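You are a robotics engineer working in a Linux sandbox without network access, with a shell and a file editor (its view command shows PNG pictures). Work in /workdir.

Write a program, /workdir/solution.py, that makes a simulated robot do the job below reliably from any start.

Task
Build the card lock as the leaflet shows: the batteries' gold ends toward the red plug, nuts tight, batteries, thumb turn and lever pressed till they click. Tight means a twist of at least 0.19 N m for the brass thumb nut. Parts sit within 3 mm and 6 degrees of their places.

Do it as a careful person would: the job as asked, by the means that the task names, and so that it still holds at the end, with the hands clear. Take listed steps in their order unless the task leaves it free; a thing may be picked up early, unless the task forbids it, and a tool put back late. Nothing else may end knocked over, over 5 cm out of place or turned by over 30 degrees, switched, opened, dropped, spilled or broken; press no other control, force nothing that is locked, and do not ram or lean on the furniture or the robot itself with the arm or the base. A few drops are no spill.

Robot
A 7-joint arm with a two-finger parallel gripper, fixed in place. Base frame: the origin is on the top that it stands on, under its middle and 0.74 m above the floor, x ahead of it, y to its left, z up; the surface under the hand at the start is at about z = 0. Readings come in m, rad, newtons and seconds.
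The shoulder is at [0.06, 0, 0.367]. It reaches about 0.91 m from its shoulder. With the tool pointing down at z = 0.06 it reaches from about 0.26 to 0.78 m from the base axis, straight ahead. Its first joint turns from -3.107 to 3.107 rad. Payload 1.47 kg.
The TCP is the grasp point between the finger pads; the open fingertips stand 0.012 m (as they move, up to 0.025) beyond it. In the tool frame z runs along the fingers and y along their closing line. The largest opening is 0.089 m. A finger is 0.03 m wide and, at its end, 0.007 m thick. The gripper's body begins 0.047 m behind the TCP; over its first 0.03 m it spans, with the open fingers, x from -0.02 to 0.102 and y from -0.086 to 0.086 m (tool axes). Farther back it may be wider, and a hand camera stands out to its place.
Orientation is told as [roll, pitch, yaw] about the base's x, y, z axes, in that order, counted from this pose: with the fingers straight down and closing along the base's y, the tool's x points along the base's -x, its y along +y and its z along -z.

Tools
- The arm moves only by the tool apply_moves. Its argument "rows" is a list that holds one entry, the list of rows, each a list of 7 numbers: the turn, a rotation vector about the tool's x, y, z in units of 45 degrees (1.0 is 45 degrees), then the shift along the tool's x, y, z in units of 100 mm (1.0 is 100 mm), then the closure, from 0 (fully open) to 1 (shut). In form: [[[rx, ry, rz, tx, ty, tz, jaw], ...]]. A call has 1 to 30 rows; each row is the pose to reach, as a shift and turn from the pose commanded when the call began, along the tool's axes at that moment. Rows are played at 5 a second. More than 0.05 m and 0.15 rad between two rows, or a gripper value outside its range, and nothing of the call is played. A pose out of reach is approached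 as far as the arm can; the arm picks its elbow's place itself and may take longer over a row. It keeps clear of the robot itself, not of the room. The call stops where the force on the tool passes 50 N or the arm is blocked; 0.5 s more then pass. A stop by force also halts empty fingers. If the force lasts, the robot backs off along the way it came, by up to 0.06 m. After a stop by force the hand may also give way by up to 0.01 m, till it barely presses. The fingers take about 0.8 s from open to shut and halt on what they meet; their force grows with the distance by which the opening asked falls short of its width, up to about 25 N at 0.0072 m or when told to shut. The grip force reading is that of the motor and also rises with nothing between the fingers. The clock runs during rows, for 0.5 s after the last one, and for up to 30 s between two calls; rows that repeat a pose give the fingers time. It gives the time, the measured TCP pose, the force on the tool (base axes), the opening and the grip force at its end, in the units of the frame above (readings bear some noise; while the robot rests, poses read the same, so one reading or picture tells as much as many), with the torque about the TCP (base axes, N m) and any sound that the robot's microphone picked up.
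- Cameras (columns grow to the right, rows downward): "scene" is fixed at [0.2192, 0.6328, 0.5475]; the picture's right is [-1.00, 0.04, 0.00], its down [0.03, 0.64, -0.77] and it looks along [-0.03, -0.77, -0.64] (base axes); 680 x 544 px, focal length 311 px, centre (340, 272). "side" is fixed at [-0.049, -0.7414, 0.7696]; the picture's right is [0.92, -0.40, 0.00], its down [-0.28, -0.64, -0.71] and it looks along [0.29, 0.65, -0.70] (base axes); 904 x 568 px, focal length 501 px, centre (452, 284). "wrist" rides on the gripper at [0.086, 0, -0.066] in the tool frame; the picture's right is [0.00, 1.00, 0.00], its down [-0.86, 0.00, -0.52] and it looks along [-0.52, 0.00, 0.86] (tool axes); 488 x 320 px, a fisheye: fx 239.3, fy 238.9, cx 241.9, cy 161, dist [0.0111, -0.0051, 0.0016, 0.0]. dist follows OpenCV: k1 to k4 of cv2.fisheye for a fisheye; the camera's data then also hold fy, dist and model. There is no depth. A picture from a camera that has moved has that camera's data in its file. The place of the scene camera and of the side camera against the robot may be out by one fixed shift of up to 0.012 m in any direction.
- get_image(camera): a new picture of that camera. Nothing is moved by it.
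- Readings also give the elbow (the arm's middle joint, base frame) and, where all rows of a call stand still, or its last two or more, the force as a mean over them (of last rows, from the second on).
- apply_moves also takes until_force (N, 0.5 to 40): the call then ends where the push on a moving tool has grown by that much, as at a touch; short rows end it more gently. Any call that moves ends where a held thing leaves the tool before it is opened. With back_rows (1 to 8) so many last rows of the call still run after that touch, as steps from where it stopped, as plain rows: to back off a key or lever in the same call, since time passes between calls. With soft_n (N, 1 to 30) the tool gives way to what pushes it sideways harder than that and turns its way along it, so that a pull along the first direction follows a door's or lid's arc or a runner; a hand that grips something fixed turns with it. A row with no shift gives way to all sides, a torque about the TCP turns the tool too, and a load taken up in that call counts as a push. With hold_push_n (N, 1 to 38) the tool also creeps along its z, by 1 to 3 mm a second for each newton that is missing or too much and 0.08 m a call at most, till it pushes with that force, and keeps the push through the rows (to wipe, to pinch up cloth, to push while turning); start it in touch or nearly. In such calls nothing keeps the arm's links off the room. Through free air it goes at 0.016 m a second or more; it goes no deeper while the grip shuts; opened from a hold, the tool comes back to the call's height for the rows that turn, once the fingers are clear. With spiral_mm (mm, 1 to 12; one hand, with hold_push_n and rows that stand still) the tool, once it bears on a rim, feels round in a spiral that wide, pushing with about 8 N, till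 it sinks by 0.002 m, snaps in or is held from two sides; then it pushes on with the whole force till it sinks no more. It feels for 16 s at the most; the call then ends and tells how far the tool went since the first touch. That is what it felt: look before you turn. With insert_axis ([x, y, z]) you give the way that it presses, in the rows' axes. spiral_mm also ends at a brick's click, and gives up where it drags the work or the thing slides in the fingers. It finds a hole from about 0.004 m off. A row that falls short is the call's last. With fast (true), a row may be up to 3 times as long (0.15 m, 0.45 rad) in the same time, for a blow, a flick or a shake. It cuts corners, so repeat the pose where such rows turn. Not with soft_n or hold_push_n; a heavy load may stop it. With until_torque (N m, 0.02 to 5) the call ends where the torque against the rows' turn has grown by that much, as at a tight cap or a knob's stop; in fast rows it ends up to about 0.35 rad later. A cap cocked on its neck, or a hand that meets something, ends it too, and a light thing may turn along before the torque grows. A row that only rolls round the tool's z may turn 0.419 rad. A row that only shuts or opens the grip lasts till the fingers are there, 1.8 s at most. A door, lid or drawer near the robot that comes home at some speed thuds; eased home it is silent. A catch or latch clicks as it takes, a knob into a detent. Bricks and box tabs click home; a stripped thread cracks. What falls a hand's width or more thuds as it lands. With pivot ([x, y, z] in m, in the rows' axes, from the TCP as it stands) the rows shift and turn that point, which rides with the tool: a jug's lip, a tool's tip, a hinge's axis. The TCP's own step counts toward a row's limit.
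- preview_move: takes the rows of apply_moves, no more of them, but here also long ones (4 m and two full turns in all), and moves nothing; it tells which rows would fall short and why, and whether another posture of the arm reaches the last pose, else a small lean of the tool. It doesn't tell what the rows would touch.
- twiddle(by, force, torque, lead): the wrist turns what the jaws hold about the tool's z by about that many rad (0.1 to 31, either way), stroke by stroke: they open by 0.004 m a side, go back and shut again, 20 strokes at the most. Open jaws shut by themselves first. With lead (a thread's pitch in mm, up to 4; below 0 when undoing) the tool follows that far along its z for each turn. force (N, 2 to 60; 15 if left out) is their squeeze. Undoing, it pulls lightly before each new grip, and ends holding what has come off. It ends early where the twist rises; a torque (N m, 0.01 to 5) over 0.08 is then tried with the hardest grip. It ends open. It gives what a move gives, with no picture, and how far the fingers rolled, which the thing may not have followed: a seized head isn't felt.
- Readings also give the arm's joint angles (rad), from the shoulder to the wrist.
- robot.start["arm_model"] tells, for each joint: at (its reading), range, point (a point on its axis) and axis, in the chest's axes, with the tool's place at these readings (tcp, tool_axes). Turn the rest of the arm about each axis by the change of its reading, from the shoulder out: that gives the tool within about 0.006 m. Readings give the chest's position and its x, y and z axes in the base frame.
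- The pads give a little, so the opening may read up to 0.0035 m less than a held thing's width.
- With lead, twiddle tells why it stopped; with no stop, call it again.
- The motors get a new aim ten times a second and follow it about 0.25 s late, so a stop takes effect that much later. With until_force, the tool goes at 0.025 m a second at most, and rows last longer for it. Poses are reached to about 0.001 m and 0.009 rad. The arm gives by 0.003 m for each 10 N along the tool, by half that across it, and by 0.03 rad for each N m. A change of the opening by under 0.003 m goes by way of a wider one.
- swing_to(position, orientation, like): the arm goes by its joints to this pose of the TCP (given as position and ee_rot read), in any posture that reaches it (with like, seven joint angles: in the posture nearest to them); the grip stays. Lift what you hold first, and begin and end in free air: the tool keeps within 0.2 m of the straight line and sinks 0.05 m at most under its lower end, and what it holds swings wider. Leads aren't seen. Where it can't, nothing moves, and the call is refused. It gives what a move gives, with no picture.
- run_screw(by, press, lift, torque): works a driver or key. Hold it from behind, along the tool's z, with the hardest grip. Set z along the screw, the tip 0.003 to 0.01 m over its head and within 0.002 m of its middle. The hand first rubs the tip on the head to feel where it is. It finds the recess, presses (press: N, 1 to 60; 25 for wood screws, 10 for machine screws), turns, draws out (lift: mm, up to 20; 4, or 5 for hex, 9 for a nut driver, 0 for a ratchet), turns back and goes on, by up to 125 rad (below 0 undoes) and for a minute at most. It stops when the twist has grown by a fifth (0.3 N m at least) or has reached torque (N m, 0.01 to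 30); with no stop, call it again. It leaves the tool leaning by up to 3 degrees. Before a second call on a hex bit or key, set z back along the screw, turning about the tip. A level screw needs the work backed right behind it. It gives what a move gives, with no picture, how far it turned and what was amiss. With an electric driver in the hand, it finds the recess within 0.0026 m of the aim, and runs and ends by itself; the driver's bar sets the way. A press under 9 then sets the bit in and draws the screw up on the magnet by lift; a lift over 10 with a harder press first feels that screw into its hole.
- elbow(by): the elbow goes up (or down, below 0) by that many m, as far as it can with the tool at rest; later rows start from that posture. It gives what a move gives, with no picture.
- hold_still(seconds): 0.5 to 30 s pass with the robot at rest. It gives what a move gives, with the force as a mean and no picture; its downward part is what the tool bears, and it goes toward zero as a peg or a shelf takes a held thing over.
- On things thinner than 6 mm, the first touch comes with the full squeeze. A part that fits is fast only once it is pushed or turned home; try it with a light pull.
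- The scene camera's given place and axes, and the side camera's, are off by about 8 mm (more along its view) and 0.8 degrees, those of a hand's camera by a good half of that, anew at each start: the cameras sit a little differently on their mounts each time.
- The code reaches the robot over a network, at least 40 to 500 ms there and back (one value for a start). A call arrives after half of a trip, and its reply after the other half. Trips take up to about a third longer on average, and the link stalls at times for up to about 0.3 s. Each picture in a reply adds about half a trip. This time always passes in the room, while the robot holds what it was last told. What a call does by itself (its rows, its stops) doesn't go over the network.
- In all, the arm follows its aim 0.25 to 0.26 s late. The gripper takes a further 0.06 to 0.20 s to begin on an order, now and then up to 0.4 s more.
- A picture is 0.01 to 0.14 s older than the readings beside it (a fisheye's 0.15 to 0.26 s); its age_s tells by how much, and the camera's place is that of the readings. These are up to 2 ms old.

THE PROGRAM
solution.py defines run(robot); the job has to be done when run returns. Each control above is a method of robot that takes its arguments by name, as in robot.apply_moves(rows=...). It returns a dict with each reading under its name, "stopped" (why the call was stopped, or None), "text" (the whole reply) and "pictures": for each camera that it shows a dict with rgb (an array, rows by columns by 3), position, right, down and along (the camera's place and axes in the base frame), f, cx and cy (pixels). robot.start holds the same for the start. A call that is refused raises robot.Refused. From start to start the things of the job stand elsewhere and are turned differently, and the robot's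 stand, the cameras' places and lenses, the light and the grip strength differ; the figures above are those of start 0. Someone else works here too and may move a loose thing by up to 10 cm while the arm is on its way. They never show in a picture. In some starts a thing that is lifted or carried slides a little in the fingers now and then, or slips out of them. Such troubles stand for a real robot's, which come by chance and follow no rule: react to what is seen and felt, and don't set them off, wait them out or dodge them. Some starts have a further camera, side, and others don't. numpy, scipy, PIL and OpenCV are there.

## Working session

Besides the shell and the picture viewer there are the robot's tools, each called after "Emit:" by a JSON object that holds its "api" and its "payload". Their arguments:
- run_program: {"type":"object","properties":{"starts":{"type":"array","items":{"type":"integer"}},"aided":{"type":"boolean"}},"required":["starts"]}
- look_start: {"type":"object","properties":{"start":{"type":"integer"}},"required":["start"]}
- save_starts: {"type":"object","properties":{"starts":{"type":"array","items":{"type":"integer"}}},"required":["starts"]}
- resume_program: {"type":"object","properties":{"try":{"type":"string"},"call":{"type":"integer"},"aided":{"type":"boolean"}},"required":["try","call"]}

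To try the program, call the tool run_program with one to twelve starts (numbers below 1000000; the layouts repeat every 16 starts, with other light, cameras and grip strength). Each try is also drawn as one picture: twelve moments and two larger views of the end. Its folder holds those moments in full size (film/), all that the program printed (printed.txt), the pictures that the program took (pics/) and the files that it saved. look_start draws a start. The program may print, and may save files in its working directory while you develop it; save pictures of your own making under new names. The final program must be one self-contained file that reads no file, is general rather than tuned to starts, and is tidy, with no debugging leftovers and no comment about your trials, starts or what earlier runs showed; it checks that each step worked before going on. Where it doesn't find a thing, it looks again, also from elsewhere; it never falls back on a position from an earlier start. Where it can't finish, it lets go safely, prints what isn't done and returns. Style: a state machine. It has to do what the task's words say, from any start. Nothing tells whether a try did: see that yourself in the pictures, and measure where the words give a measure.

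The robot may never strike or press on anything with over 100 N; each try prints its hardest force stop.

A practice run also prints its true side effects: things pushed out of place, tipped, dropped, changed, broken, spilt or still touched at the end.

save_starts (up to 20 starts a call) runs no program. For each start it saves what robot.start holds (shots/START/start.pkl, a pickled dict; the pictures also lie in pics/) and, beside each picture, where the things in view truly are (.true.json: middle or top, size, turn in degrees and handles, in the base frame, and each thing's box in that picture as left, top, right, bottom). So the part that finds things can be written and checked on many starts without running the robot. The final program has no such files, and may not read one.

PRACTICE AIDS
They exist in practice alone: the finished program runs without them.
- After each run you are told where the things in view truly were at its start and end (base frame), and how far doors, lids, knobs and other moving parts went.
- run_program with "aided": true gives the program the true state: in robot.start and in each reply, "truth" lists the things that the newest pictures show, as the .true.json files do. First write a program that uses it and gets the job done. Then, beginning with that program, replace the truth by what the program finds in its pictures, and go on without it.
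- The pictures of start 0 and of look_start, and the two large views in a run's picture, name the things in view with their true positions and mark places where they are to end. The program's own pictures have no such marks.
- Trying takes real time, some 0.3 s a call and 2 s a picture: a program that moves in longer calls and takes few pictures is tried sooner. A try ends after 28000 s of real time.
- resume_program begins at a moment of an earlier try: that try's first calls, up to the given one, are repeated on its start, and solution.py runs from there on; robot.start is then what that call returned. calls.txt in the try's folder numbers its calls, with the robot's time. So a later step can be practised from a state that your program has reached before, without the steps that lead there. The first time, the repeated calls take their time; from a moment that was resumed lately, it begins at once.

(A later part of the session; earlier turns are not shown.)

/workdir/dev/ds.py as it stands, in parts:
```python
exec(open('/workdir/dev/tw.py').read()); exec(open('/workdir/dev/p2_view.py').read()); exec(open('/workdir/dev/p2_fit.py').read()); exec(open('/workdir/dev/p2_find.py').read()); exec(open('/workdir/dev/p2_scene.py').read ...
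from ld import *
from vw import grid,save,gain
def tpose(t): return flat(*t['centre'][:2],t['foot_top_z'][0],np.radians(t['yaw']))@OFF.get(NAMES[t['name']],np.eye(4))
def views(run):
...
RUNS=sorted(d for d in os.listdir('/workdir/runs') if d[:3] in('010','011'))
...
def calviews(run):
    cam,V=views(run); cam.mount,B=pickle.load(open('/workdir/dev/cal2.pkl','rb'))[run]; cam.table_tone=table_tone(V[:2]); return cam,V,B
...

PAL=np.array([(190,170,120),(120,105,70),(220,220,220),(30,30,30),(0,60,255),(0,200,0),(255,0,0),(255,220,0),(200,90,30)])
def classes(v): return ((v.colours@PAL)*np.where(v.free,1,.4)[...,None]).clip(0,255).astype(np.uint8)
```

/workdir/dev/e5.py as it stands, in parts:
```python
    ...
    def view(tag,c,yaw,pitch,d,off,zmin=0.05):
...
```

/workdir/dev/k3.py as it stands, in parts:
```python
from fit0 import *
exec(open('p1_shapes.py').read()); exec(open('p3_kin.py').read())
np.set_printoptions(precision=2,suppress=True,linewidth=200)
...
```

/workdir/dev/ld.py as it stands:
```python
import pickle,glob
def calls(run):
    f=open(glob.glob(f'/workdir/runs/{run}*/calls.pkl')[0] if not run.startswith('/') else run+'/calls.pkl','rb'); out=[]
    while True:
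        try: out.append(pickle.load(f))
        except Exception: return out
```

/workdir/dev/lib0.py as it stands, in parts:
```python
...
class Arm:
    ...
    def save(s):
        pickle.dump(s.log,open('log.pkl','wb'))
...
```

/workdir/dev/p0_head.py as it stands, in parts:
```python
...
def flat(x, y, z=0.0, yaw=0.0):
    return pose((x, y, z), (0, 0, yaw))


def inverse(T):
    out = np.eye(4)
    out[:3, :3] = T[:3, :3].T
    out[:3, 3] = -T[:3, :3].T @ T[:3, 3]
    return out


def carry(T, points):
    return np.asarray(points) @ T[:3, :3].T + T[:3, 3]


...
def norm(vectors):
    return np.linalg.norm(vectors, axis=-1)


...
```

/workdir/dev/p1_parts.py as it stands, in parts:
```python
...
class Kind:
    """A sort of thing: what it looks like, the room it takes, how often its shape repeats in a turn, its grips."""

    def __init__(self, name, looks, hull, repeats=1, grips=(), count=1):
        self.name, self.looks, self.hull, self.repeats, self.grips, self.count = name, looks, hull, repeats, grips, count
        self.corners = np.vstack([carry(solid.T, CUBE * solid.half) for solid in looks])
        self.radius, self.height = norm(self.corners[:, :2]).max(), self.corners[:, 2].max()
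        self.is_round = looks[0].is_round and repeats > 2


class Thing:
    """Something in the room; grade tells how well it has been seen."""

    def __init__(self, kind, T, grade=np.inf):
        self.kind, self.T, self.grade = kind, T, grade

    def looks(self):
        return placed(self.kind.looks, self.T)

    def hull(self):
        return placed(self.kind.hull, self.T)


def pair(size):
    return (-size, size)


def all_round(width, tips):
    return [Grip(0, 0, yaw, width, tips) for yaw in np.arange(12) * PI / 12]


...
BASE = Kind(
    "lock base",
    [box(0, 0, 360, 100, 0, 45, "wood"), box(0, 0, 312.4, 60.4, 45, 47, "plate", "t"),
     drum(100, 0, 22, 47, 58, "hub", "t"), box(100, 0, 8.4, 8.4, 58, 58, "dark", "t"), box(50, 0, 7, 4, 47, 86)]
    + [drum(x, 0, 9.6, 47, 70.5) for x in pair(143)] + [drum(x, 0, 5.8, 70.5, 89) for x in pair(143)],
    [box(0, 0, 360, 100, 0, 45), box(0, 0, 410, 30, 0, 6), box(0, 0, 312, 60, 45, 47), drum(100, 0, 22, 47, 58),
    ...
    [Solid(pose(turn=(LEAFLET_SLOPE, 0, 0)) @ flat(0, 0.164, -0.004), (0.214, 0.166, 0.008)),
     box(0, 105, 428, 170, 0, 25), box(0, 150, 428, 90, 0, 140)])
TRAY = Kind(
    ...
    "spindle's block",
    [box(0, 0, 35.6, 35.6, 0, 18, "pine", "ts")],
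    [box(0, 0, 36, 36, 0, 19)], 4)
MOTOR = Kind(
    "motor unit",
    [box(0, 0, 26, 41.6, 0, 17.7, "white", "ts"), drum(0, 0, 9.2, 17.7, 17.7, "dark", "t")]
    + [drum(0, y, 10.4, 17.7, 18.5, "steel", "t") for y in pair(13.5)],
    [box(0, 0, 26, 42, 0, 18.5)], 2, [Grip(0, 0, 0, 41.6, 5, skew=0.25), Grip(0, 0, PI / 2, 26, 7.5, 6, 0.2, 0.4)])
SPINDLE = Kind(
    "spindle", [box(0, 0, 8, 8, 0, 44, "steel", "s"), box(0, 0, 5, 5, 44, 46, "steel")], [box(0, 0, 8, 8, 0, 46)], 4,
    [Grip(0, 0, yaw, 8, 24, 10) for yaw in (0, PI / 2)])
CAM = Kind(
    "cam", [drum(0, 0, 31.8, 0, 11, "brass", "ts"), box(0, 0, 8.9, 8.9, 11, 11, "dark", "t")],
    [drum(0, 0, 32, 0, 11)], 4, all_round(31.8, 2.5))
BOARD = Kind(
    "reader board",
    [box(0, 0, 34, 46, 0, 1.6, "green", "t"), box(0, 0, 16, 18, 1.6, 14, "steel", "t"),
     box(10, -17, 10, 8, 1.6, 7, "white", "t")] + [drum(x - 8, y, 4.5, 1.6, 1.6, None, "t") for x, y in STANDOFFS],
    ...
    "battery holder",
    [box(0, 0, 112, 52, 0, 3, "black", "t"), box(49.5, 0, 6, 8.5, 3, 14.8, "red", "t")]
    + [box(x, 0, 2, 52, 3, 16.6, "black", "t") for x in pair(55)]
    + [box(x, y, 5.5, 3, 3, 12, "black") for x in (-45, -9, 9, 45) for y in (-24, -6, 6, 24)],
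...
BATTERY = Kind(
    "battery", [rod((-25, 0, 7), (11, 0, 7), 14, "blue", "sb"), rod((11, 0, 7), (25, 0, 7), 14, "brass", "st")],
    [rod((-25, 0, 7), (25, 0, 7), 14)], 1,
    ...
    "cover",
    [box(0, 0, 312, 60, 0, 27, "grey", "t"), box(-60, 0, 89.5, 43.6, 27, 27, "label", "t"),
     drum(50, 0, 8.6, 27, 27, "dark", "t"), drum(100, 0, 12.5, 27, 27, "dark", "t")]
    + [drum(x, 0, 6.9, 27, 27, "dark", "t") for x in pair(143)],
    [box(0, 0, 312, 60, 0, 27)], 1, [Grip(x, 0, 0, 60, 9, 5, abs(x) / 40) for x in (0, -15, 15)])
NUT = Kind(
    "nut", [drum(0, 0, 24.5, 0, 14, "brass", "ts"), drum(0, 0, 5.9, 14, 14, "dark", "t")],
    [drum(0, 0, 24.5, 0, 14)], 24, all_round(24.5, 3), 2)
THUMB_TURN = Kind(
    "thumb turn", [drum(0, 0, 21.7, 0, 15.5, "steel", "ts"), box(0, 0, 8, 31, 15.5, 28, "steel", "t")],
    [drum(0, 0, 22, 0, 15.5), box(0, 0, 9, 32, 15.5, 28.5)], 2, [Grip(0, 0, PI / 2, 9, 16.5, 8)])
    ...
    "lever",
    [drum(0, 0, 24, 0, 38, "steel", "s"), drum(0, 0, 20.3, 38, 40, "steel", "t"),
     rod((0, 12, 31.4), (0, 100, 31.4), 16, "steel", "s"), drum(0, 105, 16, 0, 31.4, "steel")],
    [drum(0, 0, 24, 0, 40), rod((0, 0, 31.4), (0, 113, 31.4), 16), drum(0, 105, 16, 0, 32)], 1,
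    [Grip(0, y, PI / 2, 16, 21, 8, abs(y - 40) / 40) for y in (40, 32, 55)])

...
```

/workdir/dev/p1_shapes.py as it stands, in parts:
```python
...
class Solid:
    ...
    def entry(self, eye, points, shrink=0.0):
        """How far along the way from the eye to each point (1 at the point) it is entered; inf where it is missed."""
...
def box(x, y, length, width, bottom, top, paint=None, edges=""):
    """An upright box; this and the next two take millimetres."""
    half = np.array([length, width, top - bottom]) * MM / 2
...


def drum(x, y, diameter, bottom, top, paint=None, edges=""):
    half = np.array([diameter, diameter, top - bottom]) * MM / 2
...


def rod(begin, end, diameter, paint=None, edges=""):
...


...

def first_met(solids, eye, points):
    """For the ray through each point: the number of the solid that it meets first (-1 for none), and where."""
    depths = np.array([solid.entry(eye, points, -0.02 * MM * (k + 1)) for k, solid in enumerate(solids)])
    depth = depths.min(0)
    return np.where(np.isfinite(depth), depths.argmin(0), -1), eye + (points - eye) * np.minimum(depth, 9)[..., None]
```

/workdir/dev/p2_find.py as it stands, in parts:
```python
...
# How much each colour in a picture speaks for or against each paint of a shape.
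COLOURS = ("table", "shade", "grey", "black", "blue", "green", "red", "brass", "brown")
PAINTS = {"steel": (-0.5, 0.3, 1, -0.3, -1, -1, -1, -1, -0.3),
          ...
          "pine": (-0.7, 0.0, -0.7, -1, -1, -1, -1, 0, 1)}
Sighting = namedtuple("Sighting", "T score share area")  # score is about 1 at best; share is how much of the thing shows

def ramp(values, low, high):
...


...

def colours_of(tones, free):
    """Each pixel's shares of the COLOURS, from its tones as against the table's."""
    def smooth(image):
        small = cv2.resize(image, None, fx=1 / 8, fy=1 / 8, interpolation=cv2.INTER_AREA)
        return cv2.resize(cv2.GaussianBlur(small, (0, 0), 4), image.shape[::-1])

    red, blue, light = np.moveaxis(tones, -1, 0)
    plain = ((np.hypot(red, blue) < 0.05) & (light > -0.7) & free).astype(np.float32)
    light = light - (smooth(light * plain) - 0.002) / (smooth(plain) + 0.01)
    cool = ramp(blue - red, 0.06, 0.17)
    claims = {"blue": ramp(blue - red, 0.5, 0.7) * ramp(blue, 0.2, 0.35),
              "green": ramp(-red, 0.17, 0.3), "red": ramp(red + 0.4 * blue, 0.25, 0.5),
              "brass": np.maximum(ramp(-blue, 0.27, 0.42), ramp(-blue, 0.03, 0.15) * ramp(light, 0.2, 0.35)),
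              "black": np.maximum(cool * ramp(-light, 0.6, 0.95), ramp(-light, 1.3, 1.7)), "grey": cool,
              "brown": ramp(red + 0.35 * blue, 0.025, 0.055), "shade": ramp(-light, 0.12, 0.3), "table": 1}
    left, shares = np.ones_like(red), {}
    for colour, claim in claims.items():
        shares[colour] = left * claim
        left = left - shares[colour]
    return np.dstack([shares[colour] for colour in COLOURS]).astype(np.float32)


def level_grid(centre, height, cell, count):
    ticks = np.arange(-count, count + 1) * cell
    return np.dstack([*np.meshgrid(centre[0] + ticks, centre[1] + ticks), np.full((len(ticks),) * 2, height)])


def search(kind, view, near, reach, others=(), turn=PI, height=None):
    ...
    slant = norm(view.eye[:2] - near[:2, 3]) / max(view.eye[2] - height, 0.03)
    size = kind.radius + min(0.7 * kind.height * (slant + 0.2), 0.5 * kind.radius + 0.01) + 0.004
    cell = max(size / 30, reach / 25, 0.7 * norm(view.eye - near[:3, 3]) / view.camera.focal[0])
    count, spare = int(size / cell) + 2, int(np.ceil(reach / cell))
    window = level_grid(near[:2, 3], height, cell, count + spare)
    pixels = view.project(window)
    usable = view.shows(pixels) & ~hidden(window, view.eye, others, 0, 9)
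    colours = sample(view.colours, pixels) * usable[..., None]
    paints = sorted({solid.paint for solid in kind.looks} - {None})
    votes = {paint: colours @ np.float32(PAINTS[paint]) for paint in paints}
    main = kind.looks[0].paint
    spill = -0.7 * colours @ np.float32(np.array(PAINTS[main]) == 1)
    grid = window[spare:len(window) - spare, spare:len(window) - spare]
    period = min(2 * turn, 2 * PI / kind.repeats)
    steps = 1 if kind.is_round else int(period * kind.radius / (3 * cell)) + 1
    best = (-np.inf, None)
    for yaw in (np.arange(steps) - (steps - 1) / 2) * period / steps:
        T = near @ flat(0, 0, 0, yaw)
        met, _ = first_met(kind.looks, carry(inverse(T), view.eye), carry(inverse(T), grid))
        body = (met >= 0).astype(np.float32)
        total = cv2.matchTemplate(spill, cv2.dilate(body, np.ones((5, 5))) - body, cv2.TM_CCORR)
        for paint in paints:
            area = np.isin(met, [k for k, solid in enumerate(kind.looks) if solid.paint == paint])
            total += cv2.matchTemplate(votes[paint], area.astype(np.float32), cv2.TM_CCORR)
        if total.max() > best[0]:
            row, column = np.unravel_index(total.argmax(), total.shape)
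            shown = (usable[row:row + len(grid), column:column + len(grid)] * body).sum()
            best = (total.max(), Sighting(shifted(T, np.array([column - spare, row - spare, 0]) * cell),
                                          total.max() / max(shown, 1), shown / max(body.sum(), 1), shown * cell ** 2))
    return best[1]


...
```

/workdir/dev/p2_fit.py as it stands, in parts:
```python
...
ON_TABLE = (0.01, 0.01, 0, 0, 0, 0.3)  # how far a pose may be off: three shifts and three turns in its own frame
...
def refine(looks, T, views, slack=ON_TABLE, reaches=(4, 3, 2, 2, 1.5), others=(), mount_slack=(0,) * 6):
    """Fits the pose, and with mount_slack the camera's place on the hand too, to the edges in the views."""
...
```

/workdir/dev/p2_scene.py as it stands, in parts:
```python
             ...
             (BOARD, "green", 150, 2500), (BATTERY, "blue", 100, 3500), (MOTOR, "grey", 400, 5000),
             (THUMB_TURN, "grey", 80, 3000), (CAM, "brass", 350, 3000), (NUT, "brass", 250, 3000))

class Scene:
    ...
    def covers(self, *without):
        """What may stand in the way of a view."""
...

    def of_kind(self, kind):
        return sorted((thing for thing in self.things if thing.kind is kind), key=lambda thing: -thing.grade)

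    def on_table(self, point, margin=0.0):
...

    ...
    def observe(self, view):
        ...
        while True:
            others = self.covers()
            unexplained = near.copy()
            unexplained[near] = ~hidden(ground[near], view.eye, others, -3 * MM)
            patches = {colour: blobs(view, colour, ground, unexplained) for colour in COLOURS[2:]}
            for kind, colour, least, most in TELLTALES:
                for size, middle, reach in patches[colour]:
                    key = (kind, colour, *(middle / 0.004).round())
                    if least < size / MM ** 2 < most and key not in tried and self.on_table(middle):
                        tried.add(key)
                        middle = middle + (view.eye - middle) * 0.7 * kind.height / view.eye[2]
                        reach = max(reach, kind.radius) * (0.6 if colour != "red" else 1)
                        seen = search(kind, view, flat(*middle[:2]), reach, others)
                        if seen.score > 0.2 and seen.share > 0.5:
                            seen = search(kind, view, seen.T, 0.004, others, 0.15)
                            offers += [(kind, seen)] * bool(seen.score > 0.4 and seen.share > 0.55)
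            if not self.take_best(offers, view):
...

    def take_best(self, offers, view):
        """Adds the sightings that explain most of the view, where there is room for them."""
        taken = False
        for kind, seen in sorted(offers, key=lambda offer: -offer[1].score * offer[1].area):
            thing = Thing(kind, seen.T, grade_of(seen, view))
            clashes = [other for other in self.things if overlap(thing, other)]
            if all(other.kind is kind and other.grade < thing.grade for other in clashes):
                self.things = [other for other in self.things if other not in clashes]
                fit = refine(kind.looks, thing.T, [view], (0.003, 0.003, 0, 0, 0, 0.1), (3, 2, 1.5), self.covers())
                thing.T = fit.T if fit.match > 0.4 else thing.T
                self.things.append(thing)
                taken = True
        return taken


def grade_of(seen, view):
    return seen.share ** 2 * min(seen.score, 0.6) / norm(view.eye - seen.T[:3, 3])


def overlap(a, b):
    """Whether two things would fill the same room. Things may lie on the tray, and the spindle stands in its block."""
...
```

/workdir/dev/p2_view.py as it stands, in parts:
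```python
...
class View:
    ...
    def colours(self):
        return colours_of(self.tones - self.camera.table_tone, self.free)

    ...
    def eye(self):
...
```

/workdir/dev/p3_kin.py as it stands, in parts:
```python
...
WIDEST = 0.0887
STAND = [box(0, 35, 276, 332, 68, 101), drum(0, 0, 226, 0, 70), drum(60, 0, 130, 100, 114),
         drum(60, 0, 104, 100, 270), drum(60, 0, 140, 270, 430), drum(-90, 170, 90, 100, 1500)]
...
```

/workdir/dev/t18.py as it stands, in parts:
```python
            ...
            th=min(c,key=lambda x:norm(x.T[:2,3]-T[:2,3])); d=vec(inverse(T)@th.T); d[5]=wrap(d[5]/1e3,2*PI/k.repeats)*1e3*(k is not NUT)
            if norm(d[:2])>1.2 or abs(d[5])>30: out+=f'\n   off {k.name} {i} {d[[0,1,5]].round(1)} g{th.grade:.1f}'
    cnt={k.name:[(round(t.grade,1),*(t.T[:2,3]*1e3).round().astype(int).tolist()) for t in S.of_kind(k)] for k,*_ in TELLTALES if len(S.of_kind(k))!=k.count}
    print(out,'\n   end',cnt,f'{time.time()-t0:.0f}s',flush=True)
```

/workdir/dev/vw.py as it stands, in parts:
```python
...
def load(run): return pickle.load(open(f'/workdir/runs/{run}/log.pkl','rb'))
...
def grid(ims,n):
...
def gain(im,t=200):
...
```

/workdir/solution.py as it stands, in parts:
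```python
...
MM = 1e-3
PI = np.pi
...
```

```bash
cd /workdir/dev && python3 - <<'E'
exec(open('ds.py').read())
cam,V=views('011_start53'); seen={}
for v in V:
    for k,T,t in v.truth: seen[k.name]=(t['size'],t['foot_top_z'])
print(seen)
s=open('p1_parts.py').read()
def R(a,b):
    global s
    assert a in s,a
    s=s.replace(a,b)
R('''def __init__(self, name, looks, hull, repeats=1, grips=(), count=1):
        self.name, self.looks, self.hull, self.repeats, self.grips, self.count = name, looks, hull, repeats, grips, count
''','''def __init__(self, name, looks, hull, repeats=1, grips=(), count=1, twins=()):
        self.name, self.looks, self.hull, self.repeats, self.grips, self.count = name, looks, hull, repeats, grips, count
        self.twins = [np.eye(4), *twins]
''')
R('''how often its shape repeats in a turn, its grips."""''','''how often its shape repeats in a turn, its grips.
    Its twins are the other poses in which it has much the same colours."""''')
R('''box(0, 0, 312.4, 60.4, 45, 47, "plate", "t"),
     drum(100, 0, 22, 47, 58, "hub", "t"), box(100, 0, 8.4, 8.4, 58, 58, "dark", "t")''','''box(0, 0, 312.5, 60.8, 45, 47.5, "plate", "t"),
     drum(100, 0, 22.1, 47, 58.4, "hub", "t"), box(100, 0, 8.1, 8.1, 58.4, 58.4, "dark", "t")''')
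R('box(0, 0, 35.6, 35.6, 0, 18, "pine", "ts")','box(0, 0, 35.7, 35.7, 0, 18, "pine", "ts")')
R('''[box(0, 0, 26, 41.6, 0, 17.7, "white", "ts"), drum(0, 0, 9.2, 17.7, 17.7, "dark", "t")]
    + [drum(0, y, 10.4, 17.7, 18.5, "steel", "t")''','''[box(0, 0, 25.8, 41.6, 0, 18, "white", "ts"), drum(0, 0, 9, 18, 18, "dark", "t")]
    + [drum(0, y, 10, 18, 18.7, "steel", "t")''')
R('box(0, 0, 8.9, 8.9, 11, 11, "dark", "t")','box(0, 0, 8.6, 8.6, 11, 11, "dark", "t")')
R("4, all_round(31.8, 2.5))","4, all_round(31.8, 2.5), twins=[flat(0, 0, 0, k * PI / 12) for k in range(1, 6)])")
R('[box(0, 0, 34, 46, 0, 1.6, "green", "t")','[box(0, 0, 34, 46.4, 0, 1.4, "green", "t")')
R('''[box(0, 0, 112, 52, 0, 3, "black", "t"), box(49.5, 0, 6, 8.5, 3, 14.8, "red", "t")]
    + [box(x, 0, 2, 52, 3, 16.6, "black", "t") for x in pair(55)]''','''[box(0, 0, 111.4, 52.3, 0, 2.8, "black", "t"), box(49.8, 0, 5.8, 8.2, 3, 15.6, "red", "t")]
    + [box(x, 0, 2, 52.3, 3, 17, "black", "t") for x in pair(54.7)]''')
R('[rod((-25, 0, 7), (11, 0, 7), 14, "blue", "sb"), rod((11, 0, 7), (25, 0, 7), 14, "brass", "st")]','[rod((-24.7, 0, 7), (9.7, 0, 7), 13.6, "blue", "sbt"), rod((9.7, 0, 7), (23.4, 0, 7), 13.6, "brass", "st")]')
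R('box(-60, 0, 89.5, 43.6','box(-60, 0, 89, 43.5')
R('drum(x, 0, 6.9, 27, 27','drum(x, 0, 6.2, 27, 27')
R('[drum(0, 0, 24.5, 0, 14, "brass", "ts"), drum(0, 0, 5.9, 14, 14, "dark", "t")]','[drum(0, 0, 24.6, 0, 13.6, "brass", "ts"), drum(0, 0, 5.8, 13.6, 13.6, "dark", "t")]')
R('box(0, 0, 8, 31, 15.5, 28, "steel", "t")]','box(0, 0, 9.4, 30, 15.5, 27, "steel", "t")]')
R('''drum(0, 0, 20.3, 38, 40, "steel", "t"),
     rod((0, 12, 31.4), (0, 100, 31.4), 16, "steel", "s"), drum(0, 105, 16, 0, 31.4, "steel")],''','''drum(0, 0, 21, 38, 39.7, "steel", "t"),
     rod((0, 12, 30), (0, 100, 30), 15.8, "steel", "s"), drum(0, 105, 15, 0, 33, "steel")],''')
R("abs(y - 40) / 40) for y in (40, 32, 55)])","abs(y - 40) / 40) for y in (40, 32, 55)], twins=[flat(0, 0.101, 0, PI)])")
R("rod((0, 0, 31.4), (0, 113, 31.4), 16)","rod((0, 0, 30), (0, 113, 30), 16)")
R('''    def __init__(self, kind, T, grade=np.inf):
        self.kind, self.T, self.grade = kind, T, grade
''','''    def __init__(self, kind, T, grade=np.inf, trust=1.0):
        self.kind, self.T, self.grade, self.trust = kind, T, grade, trust
''')
R("grade tells how well it has been seen.","grade tells how good the best view of it was, trust how well it matched there.")
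open('p1_parts.py','w').write(s)
s=open('p3_kin.py').read()
R("box(0, 35, 276, 332, 68, 101)","box(0, 43, 277, 347, 68, 102)")
open('p3_kin.py','w').write(s)
s=open('p2_view.py').read()
R("colours_of(self.tones - self.camera.table_tone, self.free)","colours_of(self.tones - self.camera.table_tone, self.free, self.rgb)")
open('p2_view.py','w').write(s)
s=open('p2_find.py').read()
a=s.index('COLOURS = ('); b=s.index('Sighting =')
s=s[:a]+'''COLOURS = ("table", "shade", "grey", "black", "blue", "green", "red", "brass", "brown", "glare")
PAINTS = {"steel": (-0.4, 0.3, 1, -0.3, -1, -1, -1, -1, -0.3, 0.8),
          "white": (-0.7, 0, 1, -1, -1, -0.5, -1, -1, -1, 0.8),
          "grey": (-0.7, 0.1, 1, 0, -1, -1, -1, -1, -0.5, 0.8),
          "plate": (-1, -0.5, 1, 0.8, 0, -1, -1, -1, -1, 0.5),
          "black": (-1, -0.2, 0.5, 1, -0.5, -0.5, 0, -1, -0.5, 0),
          "label": (-2, -1, -0.5, 2, -2, 2, -2, -2, -1, -0.5),
          "dark": (-0.3, 0.5, 0, 1, -1, -1, -1, 0.3, 0.5, -0.5),
          "blue": (-0.7, -0.3, 0.1, 0.2, 1, -1, -1, -1, -1, 0),
          "green": (-0.7, -0.3, -0.2, 0, -1, 1, -1, -1, -1, 0),
          "red": (-1, -1, -1, -1, -1, -1, 8, -1, 0, -1),
          "brass": (-0.7, -0.1, -0.7, -0.3, -1, -1, -0.5, 1, 0.2, 0.8),
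          "hub": (-2, -2, -4, -1, -4, -4, -4, 8, 0, 4),
          "wood": (-1, 0.1, -0.7, -0.3, -1, -1, 0, 0, 1, -1),
          "pine": (-0.7, 0, -0.7, -1, -1, -1, -1, 0, 1, -0.5)}
'''+s[b:]
R("def colours_of(tones, free):","def colours_of(tones, free, rgb):")
R('''    light = light - (smooth(light * plain) - 0.002) / (smooth(plain) + 0.01)
    cool = ramp(blue - red, 0.06, 0.17)
''','''    red, blue, light = (tone - smooth(tone * plain) / (smooth(plain) + 0.01) for tone in (red, blue, light))
    cool = ramp(blue - red, 0.04, 0.13)
''')
R('''ramp(light, 0.2, 0.35)),
''','''ramp(light, 0.2, 0.35)),
              "glare": ramp(rgb[..., :2].min(-1).astype(np.float32), 235, 250),
''')
open('p2_find.py','w').write(s)
s=open('p2_scene.py').read()
R('''(NUT, "brass", 250, 3000))''','''(NUT, "brass", 120, 3000),
             (CAM, "glare", 300, 1500), (NUT, "glare", 150, 1000), (THUMB_TURN, "glare", 100, 1000),
             (MOTOR, "glare", 300, 2000))''')
R("key=lambda thing: -thing.grade)","key=lambda thing: -thing.trust)")
R('''                fit = refine(kind.looks, thing.T, [view], (0.003, 0.003, 0, 0, 0, 0.1), (3, 2, 1.5), self.covers())
                thing.T = fit.T if fit.match > 0.4 else thing.T
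''','''                fit = max((refine(kind.looks, seen.T @ twin, [view], (0.003, 0.003, 0, 0, 0, 0.15), (4, 3, 2, 1.5),
                                  self.covers(*self.of_kind(SPINDLE))) for twin in kind.twins), key=lambda fit: fit.match)
                thing.T, thing.trust = fit.T if fit.match > 0.3 else seen.T, min(seen.score, 0.7) + fit.match
''')
R("seen.share ** 2 * min(seen.score, 0.6) / norm","seen.share ** 2 / norm")
open('p2_scene.py','w').write(s)
s=open('t18.py').read()
R("(round(t.grade,1),","(float(round(t.grade,1)),float(round(t.trust,2)),")
R("if norm(d[:2])>1.2 or abs(d[5])>30:","if norm(d[:2])>1.3 or abs(d[5])>(150 if k is THUMB_TURN else 40):")
R("g{th.grade:.1f}'","g{th.grade:.1f} t{th.trust:.2f}'")
open('t18.py','w').write(s)
E
cat > mkcal.py <<'E'
exec(open('ds.py').read())
CAL=pickle.load(open('cal2.pkl','rb'))
for run in RUNS:
    cam,V,B=calviews(run); f=refine(BASE.looks,B,[v for v in V if v.tag in('base','first','survey')],ON_TABLE,(3,2,2,1.5,1.5),STAND,(.005,)*3+(.01,)*3); CAL[run]=(cam.mount,f.T)
pickle.dump(CAL,open('cal2.pkl','wb'))
E
python3 mkcal.py; export OMP_NUM_THREADS=1 OPENBLAS_NUM_THREADS=1; (python3 t18.py 0 2 > /tmp/o1 2>&1 &  python3 t18.py 1 2 > /tmp/o2 2>&1; wait); cat /tmp/o1 /tmp/o2 | sed 's/base.*wall/wall/' | grep -v 'end {} '
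```

```text
{'spindle': ([0.008, 0.008, 0.046], [0.004, 0.05]), 'cam': ([0.032, 0.032, 0.011], [0.0, 0.011]), 'motor unit': ([0.026, 0.042, 0.018], [0.0, 0.018]), 'reader board': ([0.034, 0.046, 0.014], [0.0, 0.014]), 'battery holder': ([0.112, 0.052, 0.017], [0.0, 0.017]), 'cover': ([0.312, 0.06, 0.027], [0.0, 0.027]), 'battery': ([0.05, 0.014, 0.014], [0.0, 0.014]), 'nut': ([0.025, 0.025, 0.014], [0.0, 0.014]), 'thumb turn': ([0.022, 0.032, 0.028], [0.0, 0.028]), 'lever': ([0.024, 0.125, 0.04], [0.0, 0.04]), 'leaflet': ([0.42, 0.193, 0.265], [0.0, 0.265])}
start48 wall 0.427 15.1s counts {'lever': 2, 'thumb turn': 2}
   off nut 18 [116.5 300.   -0. ] g4.1 t1.63 
   end {'lever': [(4.6, 1.62, 360, -356), (2.8, 0.9900000095367432, 587, 275)], 'thumb turn': [(5.9, 1.2999999523162842, 224, -470), (0.8, 1.0, 513, 203)], 'cam': [(5.5, 1.66, 211, -373), (5.0, 1.1399999856948853, 149, -113)], 'nut': [(4.6, 1.58, 329, 155)]} 31s
start57 wall 0.426 14.5s counts {'thumb turn': 2}
   off lever 14 [-0.7 -2.7 -3.5] g4.4 t1.39 
   end {'thumb turn': [(6.3, 1.33, 412, -511), (0.8, 1.0, 574, 243)]} 32s
start49 wall 0.424 16.6s counts {}
   off cam 13 [-0.7  0.2 58.4] g5.6 t1.67
   off battery 20 [-1.8 -0.3  3.7] g5.5 t1.52 
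start52 wall 0.425 16.9s counts {}
   off lever 14 [1.4 0.8 5.7] g5.6 t1.48 
   end {'lever': [(5.6, 1.48, 437, -564), (0.8, 1.4600000381469727, 612, -384)]} 34s
start54 wall 0.425 16.2s counts {'motor unit': 2}
   off lever 16 [ 0.5 -9.8  6.5] g5.6 t1.27
   off cam 17 [-0.4 -0.5 46.6] g5.6 t1.65 
start56 wall 0.427 18.2s counts {}
   off lever 14 [ 0.8 -9.2  8.2] g5.9 t1.30 
start59 wall 0.424 14.3s counts {'lever': 2, 'cam': 2, 'nut': 0}
   off battery 23 [ -1.9  -0.1 -13.1] g5.5 t1.32
   off battery holder 26 [    0.7     0.2 -3141.1] g5.8 t1.33 
   end {'lever': [(4.7, 1.63, 453, -208), (1.9, 1.01, 459, 70)], 'motor unit': [(5.6, 1.52, 385, -243), (1.7, 0.82, 439, 22)], 'thumb turn': [(5.3, 1.41, 345, -100), (1.4, 1.1799999475479126, 523, 296), (1.9, 1.15, 453, -64), (4.5, 0.9100000262260437, 436, -203)], 'cam': [(5.7, 1.62, 386, -4), (6.9, 1.1200000047683716, 173, -23)], 'nut': [(5.7, 1.5, 39, 494)]} 32s
start61 wall 0.424 21.6s counts {}
   off lever 15 [0.5 1.6 0.8] g5.5 t1.36
   off cam 18 [  0.1  -0.5 -49.9] g5.6 t1.62 
start50 wall 0.424 12.1s counts {'lever': 2, 'battery': 3, 'thumb turn': 2}
   off cam 14 [  0.1  -0.1 -62.7] g5.9 t1.64
   off battery holder 21 [  1.4   1.7 -10.1] g1.7 t1.42 
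   end {'thumb turn': [(5.5, 1.32, 134, -361), (0.9, 1.06, 518, -439), (4.6, 0.8399999737739563, 401, -559)]} 27s
start62 wall 0.427 15.1s counts {'thumb turn': 3}
   none motor unit 18 
   end {'lever': [(4.6, 1.46, 361, -115), (0.8, 1.37, 605, 384), (3.2, 0.7300000190734863, 143, 10)], 'motor unit': [], 'thumb turn': [(5.2, 1.33, 187, -269), (3.6, 1.1, 158, -86), (6.0, 0.9300000071525574, 182, 432)]} 34s
start51 wall 0.425 13.0s counts {'battery holder': 0, 'lever': 2, 'thumb turn': 2} 
   end {'motor unit': [(5.5, 1.66, 374, -617), (4.1, 0.949999988079071, 377, -467)], 'thumb turn': [(5.1, 1.27, 272, -601), (0.9, 0.98, 577, -472)]} 29s
start53 wall 0.425 14.7s counts {}
   off cam 16 [-0.4 -0.  70. ] g5.8 t1.64 
start55 wall 0.425 13.1s counts {} 
start58 wall 0.425 15.2s counts {}
   off cam 13 [  0.8   0.3 -58.5] g5.4 t1.53
   off battery 22 [-1.6 -0.  -8.3] g5.3 t1.38 
   end {'motor unit': [(5.3, 1.49, 404, -529), (5.4, 1.190000057220459, 253, -504)], 'thumb turn': [(5.0, 1.32, 96, -261), (0.7, 1.2799999713897705, 544, -410), (0.9, 1.16, 587, -410)]} 30s
start60 wall 0.425 17.4s counts {'battery': 3, 'motor unit': 3, 'thumb turn': 2}
   none cam 13
   off cam 14 [ -0.5  -0.  -41.8] g6.1 t1.61
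   off lever 15 [-0.4 -7.9 -8.4] g4.7 t1.24 
   end {'lever': [(1.0, 1.44, 635, -203), (4.7, 1.2400000095367432, 77, -636)], 'motor unit': [(6.0, 1.62, 142, -446), (5.8, 0.7699999809265137, 73, -606)]} 37s
start63 wall 0.426 15.6s counts {'lever': 3, 'motor unit': 2, 'thumb turn': 0}
   none thumb turn 16
   off lever 17 [-0.1 -6.8 -5.4] g3.5 t1.43 
   end {'lever': [(3.5, 1.43, 502, -367), (1.4, 0.8999999761581421, 293, -377)], 'motor unit': [(5.7, 1.66, 167, -527), (5.1, 1.059999942779541, 509, -405), (0.6, 0.7, 535, -341)], 'thumb turn': []} 30s
```

```bash
cd /workdir/dev && cat > t22.py <<'E'
exec(open('ds.py').read())
import sys
ims=[]
for a in sys.argv[1:]:
    st,i=a.split(':'); run=[r for r in RUNS if r.endswith('start'+st)][0]; cam,V,B=calviews(run); v=V[int(i)]
    ims.append(np.vstack([gain(v.rgb,230)[20:260,100:388],classes(v)[20:260,100:388]]))
save('a',grid(ims,5))
E
sed -i 's/(200,90,30)\])/(200,90,30),(255,170,255)])/' ds.py; python3 t22.py 48:18 59:26 62:18 63:16 54:16 59:16 60:15 50:21 51:20 60:13
```

```text
(no output)
```

View /workdir/v/a.png

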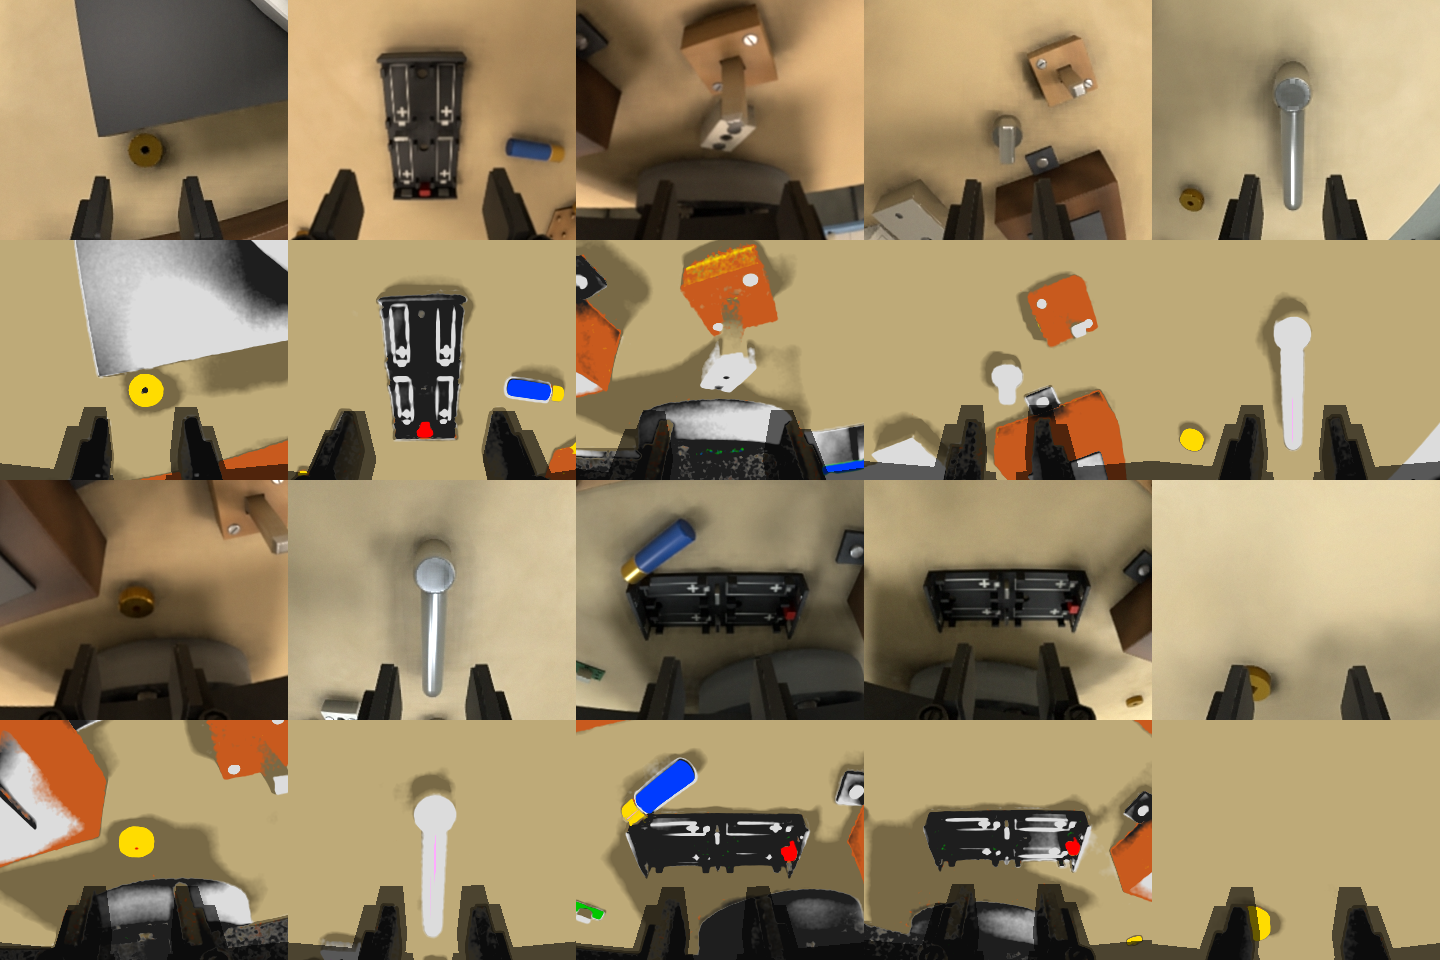

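```bash
cd /workdir/dev && python3 - <<'E'
def R(a,b):
    global s
    assert a in s,a
    s=s.replace(a,b)
s=open('p1_shapes.py').read()
s=s[:s.index('\n\ndef first_met')]
open('p1_shapes.py','w').write(s)
s=open('p2_find.py').read()
R('''          "plate":''','''          "mirror": (0, 0.3, 0.4, 0, -1, -1, -1, -1, 0, 0.3),
          "plate":''')
R('''def level_grid(''','''def painted(looks, eye, points):
    """The paint that the ray through each point meets first. Upright grey faces mirror the table."""
    paints, nearest = np.full(points.shape[:-1], "", "U6"), np.full(points.shape[:-1], np.inf)
    for k, solid in enumerate(looks):
        depth = solid.entry(eye, points, -0.01 * MM * (k + 1))
        front = depth < nearest
        paints[front], nearest[front] = solid.paint or "mirror", depth[front]
        if solid.paint in ("steel", "white", "grey") and solid.T[2, 2] > 0.99:
            heights = eye[2] + (points[..., 2] - eye[2]) * np.minimum(depth, 9)
            paints[front & (heights < solid.T[2, 3] + solid.half[2] - 2 * MM)] = "mirror"
    return paints


def level_grid(''')
R('''    paints = sorted({solid.paint for solid in kind.looks} - {None})
    votes = {paint: colours @ np.float32(PAINTS[paint]) for paint in paints}
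''','''    votes = {paint: colours @ np.float32(row) for paint, row in PAINTS.items()}
''')
R('''        met, _ = first_met(kind.looks, carry(inverse(T), view.eye), carry(inverse(T), grid))
        body = (met >= 0).astype(np.float32)
''','''        paints = painted(kind.looks, carry(inverse(T), view.eye), carry(inverse(T), grid))
        body = (paints != "").astype(np.float32)
''')
R('''        for paint in paints:
            area = np.isin(met, [k for k, solid in enumerate(kind.looks) if solid.paint == paint])
            total += cv2.matchTemplate(votes[paint], area.astype(np.float32), cv2.TM_CCORR)
''','''        for paint in {solid.paint or "mirror" for solid in kind.looks} | {"mirror"}:
            total += cv2.matchTemplate(votes[paint], (paints == paint).astype(np.float32), cv2.TM_CCORR)
''')
R('''            shown = (usable[row:row + len(grid), column:column + len(grid)] * body).sum()
''','''            shown = usable[row:row + len(grid), column:column + len(grid)] * body
            worth = (shown * np.where(paints == "mirror", 0.3, 1)).sum()
''')
R("total.max() / max(shown, 1), shown / max(body.sum(), 1), shown * cell ** 2))","total.max() / max(worth, 1), shown.sum() / max(body.sum(), 1), worth * cell ** 2))")
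open('p2_find.py','w').write(s)
s=open('p1_parts.py').read()
R("twins=[flat(0, 0.101, 0, PI)])","twins=[flat(0, 0.101, 0, PI), flat(0, 0.004), flat(0, -0.004)])")
R("box(0, 105, 428, 170, 0, 25), box(0, 150, 428, 90, 0, 140)]","box(0, 130, 440, 220, 0, 25), box(0, 175, 440, 140, 0, 140)]")
open('p1_parts.py','w').write(s)
s=open('p2_scene.py').read()
a=s.index("    def take_best"); b=s.index("def grade_of")
s=s[:a]+'''    def take_best(self, offers, view):
        """Adds the sightings that match best, the large before the small, where there is room for them."""
        ranked, others = [], self.covers(*self.of_kind(SPINDLE))
        for kind, seen in offers:
            fit = max((refine(kind.looks, seen.T @ twin, [view], (0.003, 0.003, 0, 0, 0, 0.15), (4, 3, 2, 1.5), others)
                       for twin in kind.twins), key=lambda fit: fit.match)
            thing = Thing(kind, fit.T if fit.match > 0.3 else seen.T, grade_of(seen, view), min(seen.score, 0.8) + fit.match)
            ranked.append((thing.trust + 0.25 * np.log(seen.area * seen.score), thing))
        taken = False
        for _, thing in sorted(ranked, key=lambda entry: -entry[0]):
            clashes = [other for other in self.things if overlap(thing, other)]
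            if thing.trust > 0.85 and all(other.grade < 0.8 * thing.grade for other in clashes):
                self.things = [other for other in self.things if other not in clashes] + [thing]
                taken = True
        return taken


'''+s[b:]
R("key not in tried and self.on_table(middle)","key not in tried and self.on_table(middle, 0.01)")
open('p2_scene.py','w').write(s)
s=open('t18.py').read()
R("(float(round(t.grade,1)),float(round(t.trust,2)),","(round(float(t.grade),1),round(float(t.trust),2),")
R("abs(d[5])>(150 if k is THUMB_TURN else 40)","abs(d[5])>(150 if k is THUMB_TURN else 75 if k is CAM else 40)")
open('t18.py','w').write(s)
E
cat > ev18.sh <<'E'
export OMP_NUM_THREADS=1 OPENBLAS_NUM_THREADS=1; (python3 t18.py 0 2 > /tmp/o1 2>&1 &  python3 t18.py 1 2 > /tmp/o2 2>&1; wait); cat /tmp/o1 /tmp/o2 | sed 's/base.*counts//' | grep -v 'end {} '
E
bash ev18.sh
```

```text
start48  {'thumb turn': 3} 
   end {'tray': [], "spindle's block": [(4.9, 1.77, 236, -310), (3.8, 1.34, 353, 189), (3.6, 1.23, 376, 249), (4.3, 1.22, 336, 233), (4.8, 1.07, 350, 289)], 'lever': [(4.6, 1.73, 360, -356), (2.9, 1.0, 587, 275)]} 38s
start57  {'motor unit': 2, 'thumb turn': 4}
   none cover 20 
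   end {'cover': [], 'battery holder': [(5.5, 1.66, 178, 165), (5.4, 0.89, 354, -143)], 'lever': [(5.6, 1.53, 199, -514), (4.3, 0.92, 402, -304), (1.9, 0.87, 469, -323)], 'motor unit': [(5.6, 1.69, 112, -643), (4.0, 1.1, 355, -55), (3.6, 0.88, 367, -227), (2.7, 0.87, 362, -282), (5.1, 0.86, 342, -220)], 'thumb turn': [(6.3, 1.5, 412, -511), (0.6, 1.37, 576, 240), (5.0, 1.22, 316, -106), (3.1, 1.19, 340, -81), (4.4, 1.14, 323, -138), (3.1, 1.07, 329, -172), (4.4, 1.01, 315, -43), (1.7, 0.95, 382, -319)]} 45s
start49  {}
   off cam 13 [ -0.7   0.2 -83.1] g5.6 t1.79
   none cover 19
   off battery 20 [-1.9 -0.3  3.5] g5.5 t1.62 
   end {'cover': [], 'battery holder': [(5.9, 1.51, 234, 226), (6.2, 1.19, 393, -203)], 'thumb turn': [(5.4, 1.62, 235, -603), (2.7, 1.12, 383, -7)]} 40s
start52  {}
   none cover 19 
   end {'thumb turn': [(5.3, 1.53, 104, -462), (1.1, 1.33, 583, -381), (1.1, 1.19, 293, -416), (4.0, 1.15, 195, 21)]} 46s
start54  {'motor unit': 2} 
   end {'motor unit': [(6.0, 1.69, 298, -474), (3.5, 0.92, 60, -369)], 'thumb turn': [(5.3, 1.57, 437, -555), (5.9, 0.85, 209, 77)]} 43s
start56  {'cover': 0, 'battery holder': 2, 'lever': 3, 'motor unit': 4, 'thumb turn': 5}
   off lever 14 [   7.7   91.9 3051.1] g6.0 t0.93
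   none cover 19 
   end {'cover': [], 'battery holder': [(5.8, 1.56, 253, 74), (4.7, 1.0, 384, -263)], 'motor unit': [(5.7, 1.66, 98, -386), (9.0, 1.05, 355, -171), (3.6, 1.01, 420, -433), (6.3, 0.94, 371, -367), (5.6, 0.93, 400, -339), (8.0, 0.92, 392, -191), (5.7, 0.85, 407, -391)], 'thumb turn': [(5.4, 1.47, 423, -551), (7.1, 1.14, 399, -167), (2.3, 1.04, 415, -279), (4.5, 1.02, 354, -242), (5.3, 1.0, 358, -285), (3.1, 0.97, 378, -407), (3.4, 0.93, 384, -436), (3.2, 0.91, 360, -198), (4.9, 0.89, 364, -334), (4.4, 0.87, 405, -229), (6.2, 0.86, 406, -366)]} 60s
start59  {'thumb turn': 3, 'nut': 1}
   off battery 23 [ -1.9  -0.1 -10.7] g5.5 t1.45 
   end {'tray': [], "spindle's block": [(6.5, 1.62, 236, -110), (5.1, 1.16, 340, 456)], 'lever': [(4.7, 1.73, 453, -208), (1.9, 1.03, 459, 70)], 'motor unit': [(5.6, 1.63, 385, -243), (2.2, 1.03, 442, -6)], 'thumb turn': [(1.5, 1.51, 508, 306), (5.3, 1.5, 345, -100), (4.5, 1.19, 436, -201)]} 38s
start61  {"spindle's block": 0, 'motor unit': 2, 'thumb turn': 2}
   off lever 15 [0.4 1.6 0.5] g5.4 t1.45
   none cover 19 
   end {'tray': [], "spindle's block": [(4.9, 1.68, 89, -245), (4.9, 1.01, 597, 78)], 'cover': [], 'battery holder': [(5.6, 1.53, 469, 128), (6.0, 1.03, 355, -198)], 'thumb turn': [(5.2, 1.51, 169, -389), (0.8, 1.14, 378, -473)]} 45s
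start50  {'battery': 3, 'thumb turn': 3}
   none cover 19 
   end {'tray': [], "spindle's block": [(5.6, 1.58, 186, -460), (7.3, 1.37, 287, 140)], 'cover': [], 'battery holder': [(5.9, 1.49, 178, 78), (6.5, 1.15, 384, -156)], 'motor unit': [(5.9, 1.67, 104, -462), (5.3, 0.92, 394, -70)], 'thumb turn': [(5.5, 1.42, 134, -361), (2.0, 1.24, 358, -124), (0.9, 1.21, 518, -439), (2.2, 1.11, 357, -175), (3.8, 0.87, 361, -62)]} 36s
start62  {'thumb turn': 3}
   off lever 15 [-0.5 -1.8  1.7] g3.2 t1.51
   off motor unit 18 [ 0.1 -1.3  6.2] g5.5 t1.57
   none cover 20 
   end {'cover': [], 'battery holder': [(5.7, 1.37, 155, 457), (6.2, 1.09, 382, 228)], 'motor unit': [(5.5, 1.57, 169, -81), (3.5, 1.09, 357, 312), (3.0, 1.05, 385, -138), (5.2, 0.96, 392, 313)], 'thumb turn': [(5.2, 1.43, 187, -269), (2.1, 1.24, 355, 253), (3.1, 1.19, 403, 129), (1.1, 1.13, 583, 380), (1.5, 1.11, 572, 405)]} 44s
start51  {'battery holder': 0, 'lever': 2, 'motor unit': 3, 'thumb turn': 4, 'cam': 0, 'nut': 3}
   off lever 15 [  32.6  523.9 1205.4] g2.0 t0.88 
   end {'lever': [], 'motor unit': [(5.5, 1.76, 374, -617), (4.5, 1.0, 342, -410)], 'thumb turn': [(5.1, 1.48, 271, -601), (0.8, 1.3, 576, -470), (3.7, 1.15, 360, -446), (5.3, 1.14, 362, -479)]} 36s
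start53  {} 
start55  {}
   none cover 19 
   end {'cover': [], 'battery holder': [(5.9, 1.43, 221, 315), (6.3, 1.18, 400, -279)], 'motor unit': [(5.8, 1.77, 162, -543), (1.5, 1.33, 365, -108), (4.7, 0.88, 387, -134)], 'thumb turn': [(5.4, 1.68, 127, -615), (3.3, 0.97, 369, -89)]} 41s
start58  {}
   none cover 19
   off battery 22 [-1.5 -0.  -8.4] g5.3 t1.50 
   end {'cover': [], 'battery holder': [(5.2, 1.35, 163, 142), (5.9, 1.09, 418, -198)], 'lever': [(5.7, 1.58, 226, -514), (3.1, 0.97, 451, 9), (2.1, 0.85, 318, 2)], 'motor unit': [(5.3, 1.59, 404, -529), (3.6, 1.04, 434, -34), (5.0, 1.0, 397, -9)], 'thumb turn': [(5.0, 1.47, 96, -261), (0.9, 1.28, 581, -408), (1.5, 0.9, 403, 161), (3.1, 0.9, 388, -34)]} 41s
start60  {'lever': 2, 'battery': 3}
   none cam 13
   none cover 21 
   end {'cover': [], 'battery holder': [(6.2, 1.46, 406, 37), (6.6, 1.22, 241, -303)], 'lever': [(6.1, 1.53, 76, -628), (1.4, 1.37, 634, -203)]} 44s
start63  {'motor unit': 2, 'thumb turn': 2}
   off lever 17 [-0.3 -1.3 -5. ] g2.5 t1.59 
   end {'motor unit': [(5.7, 1.76, 167, -527), (2.4, 1.23, 509, -399)], 'thumb turn': [(5.4, 1.55, 290, -382), (1.2, 1.23, 550, -358)]} 30s
```

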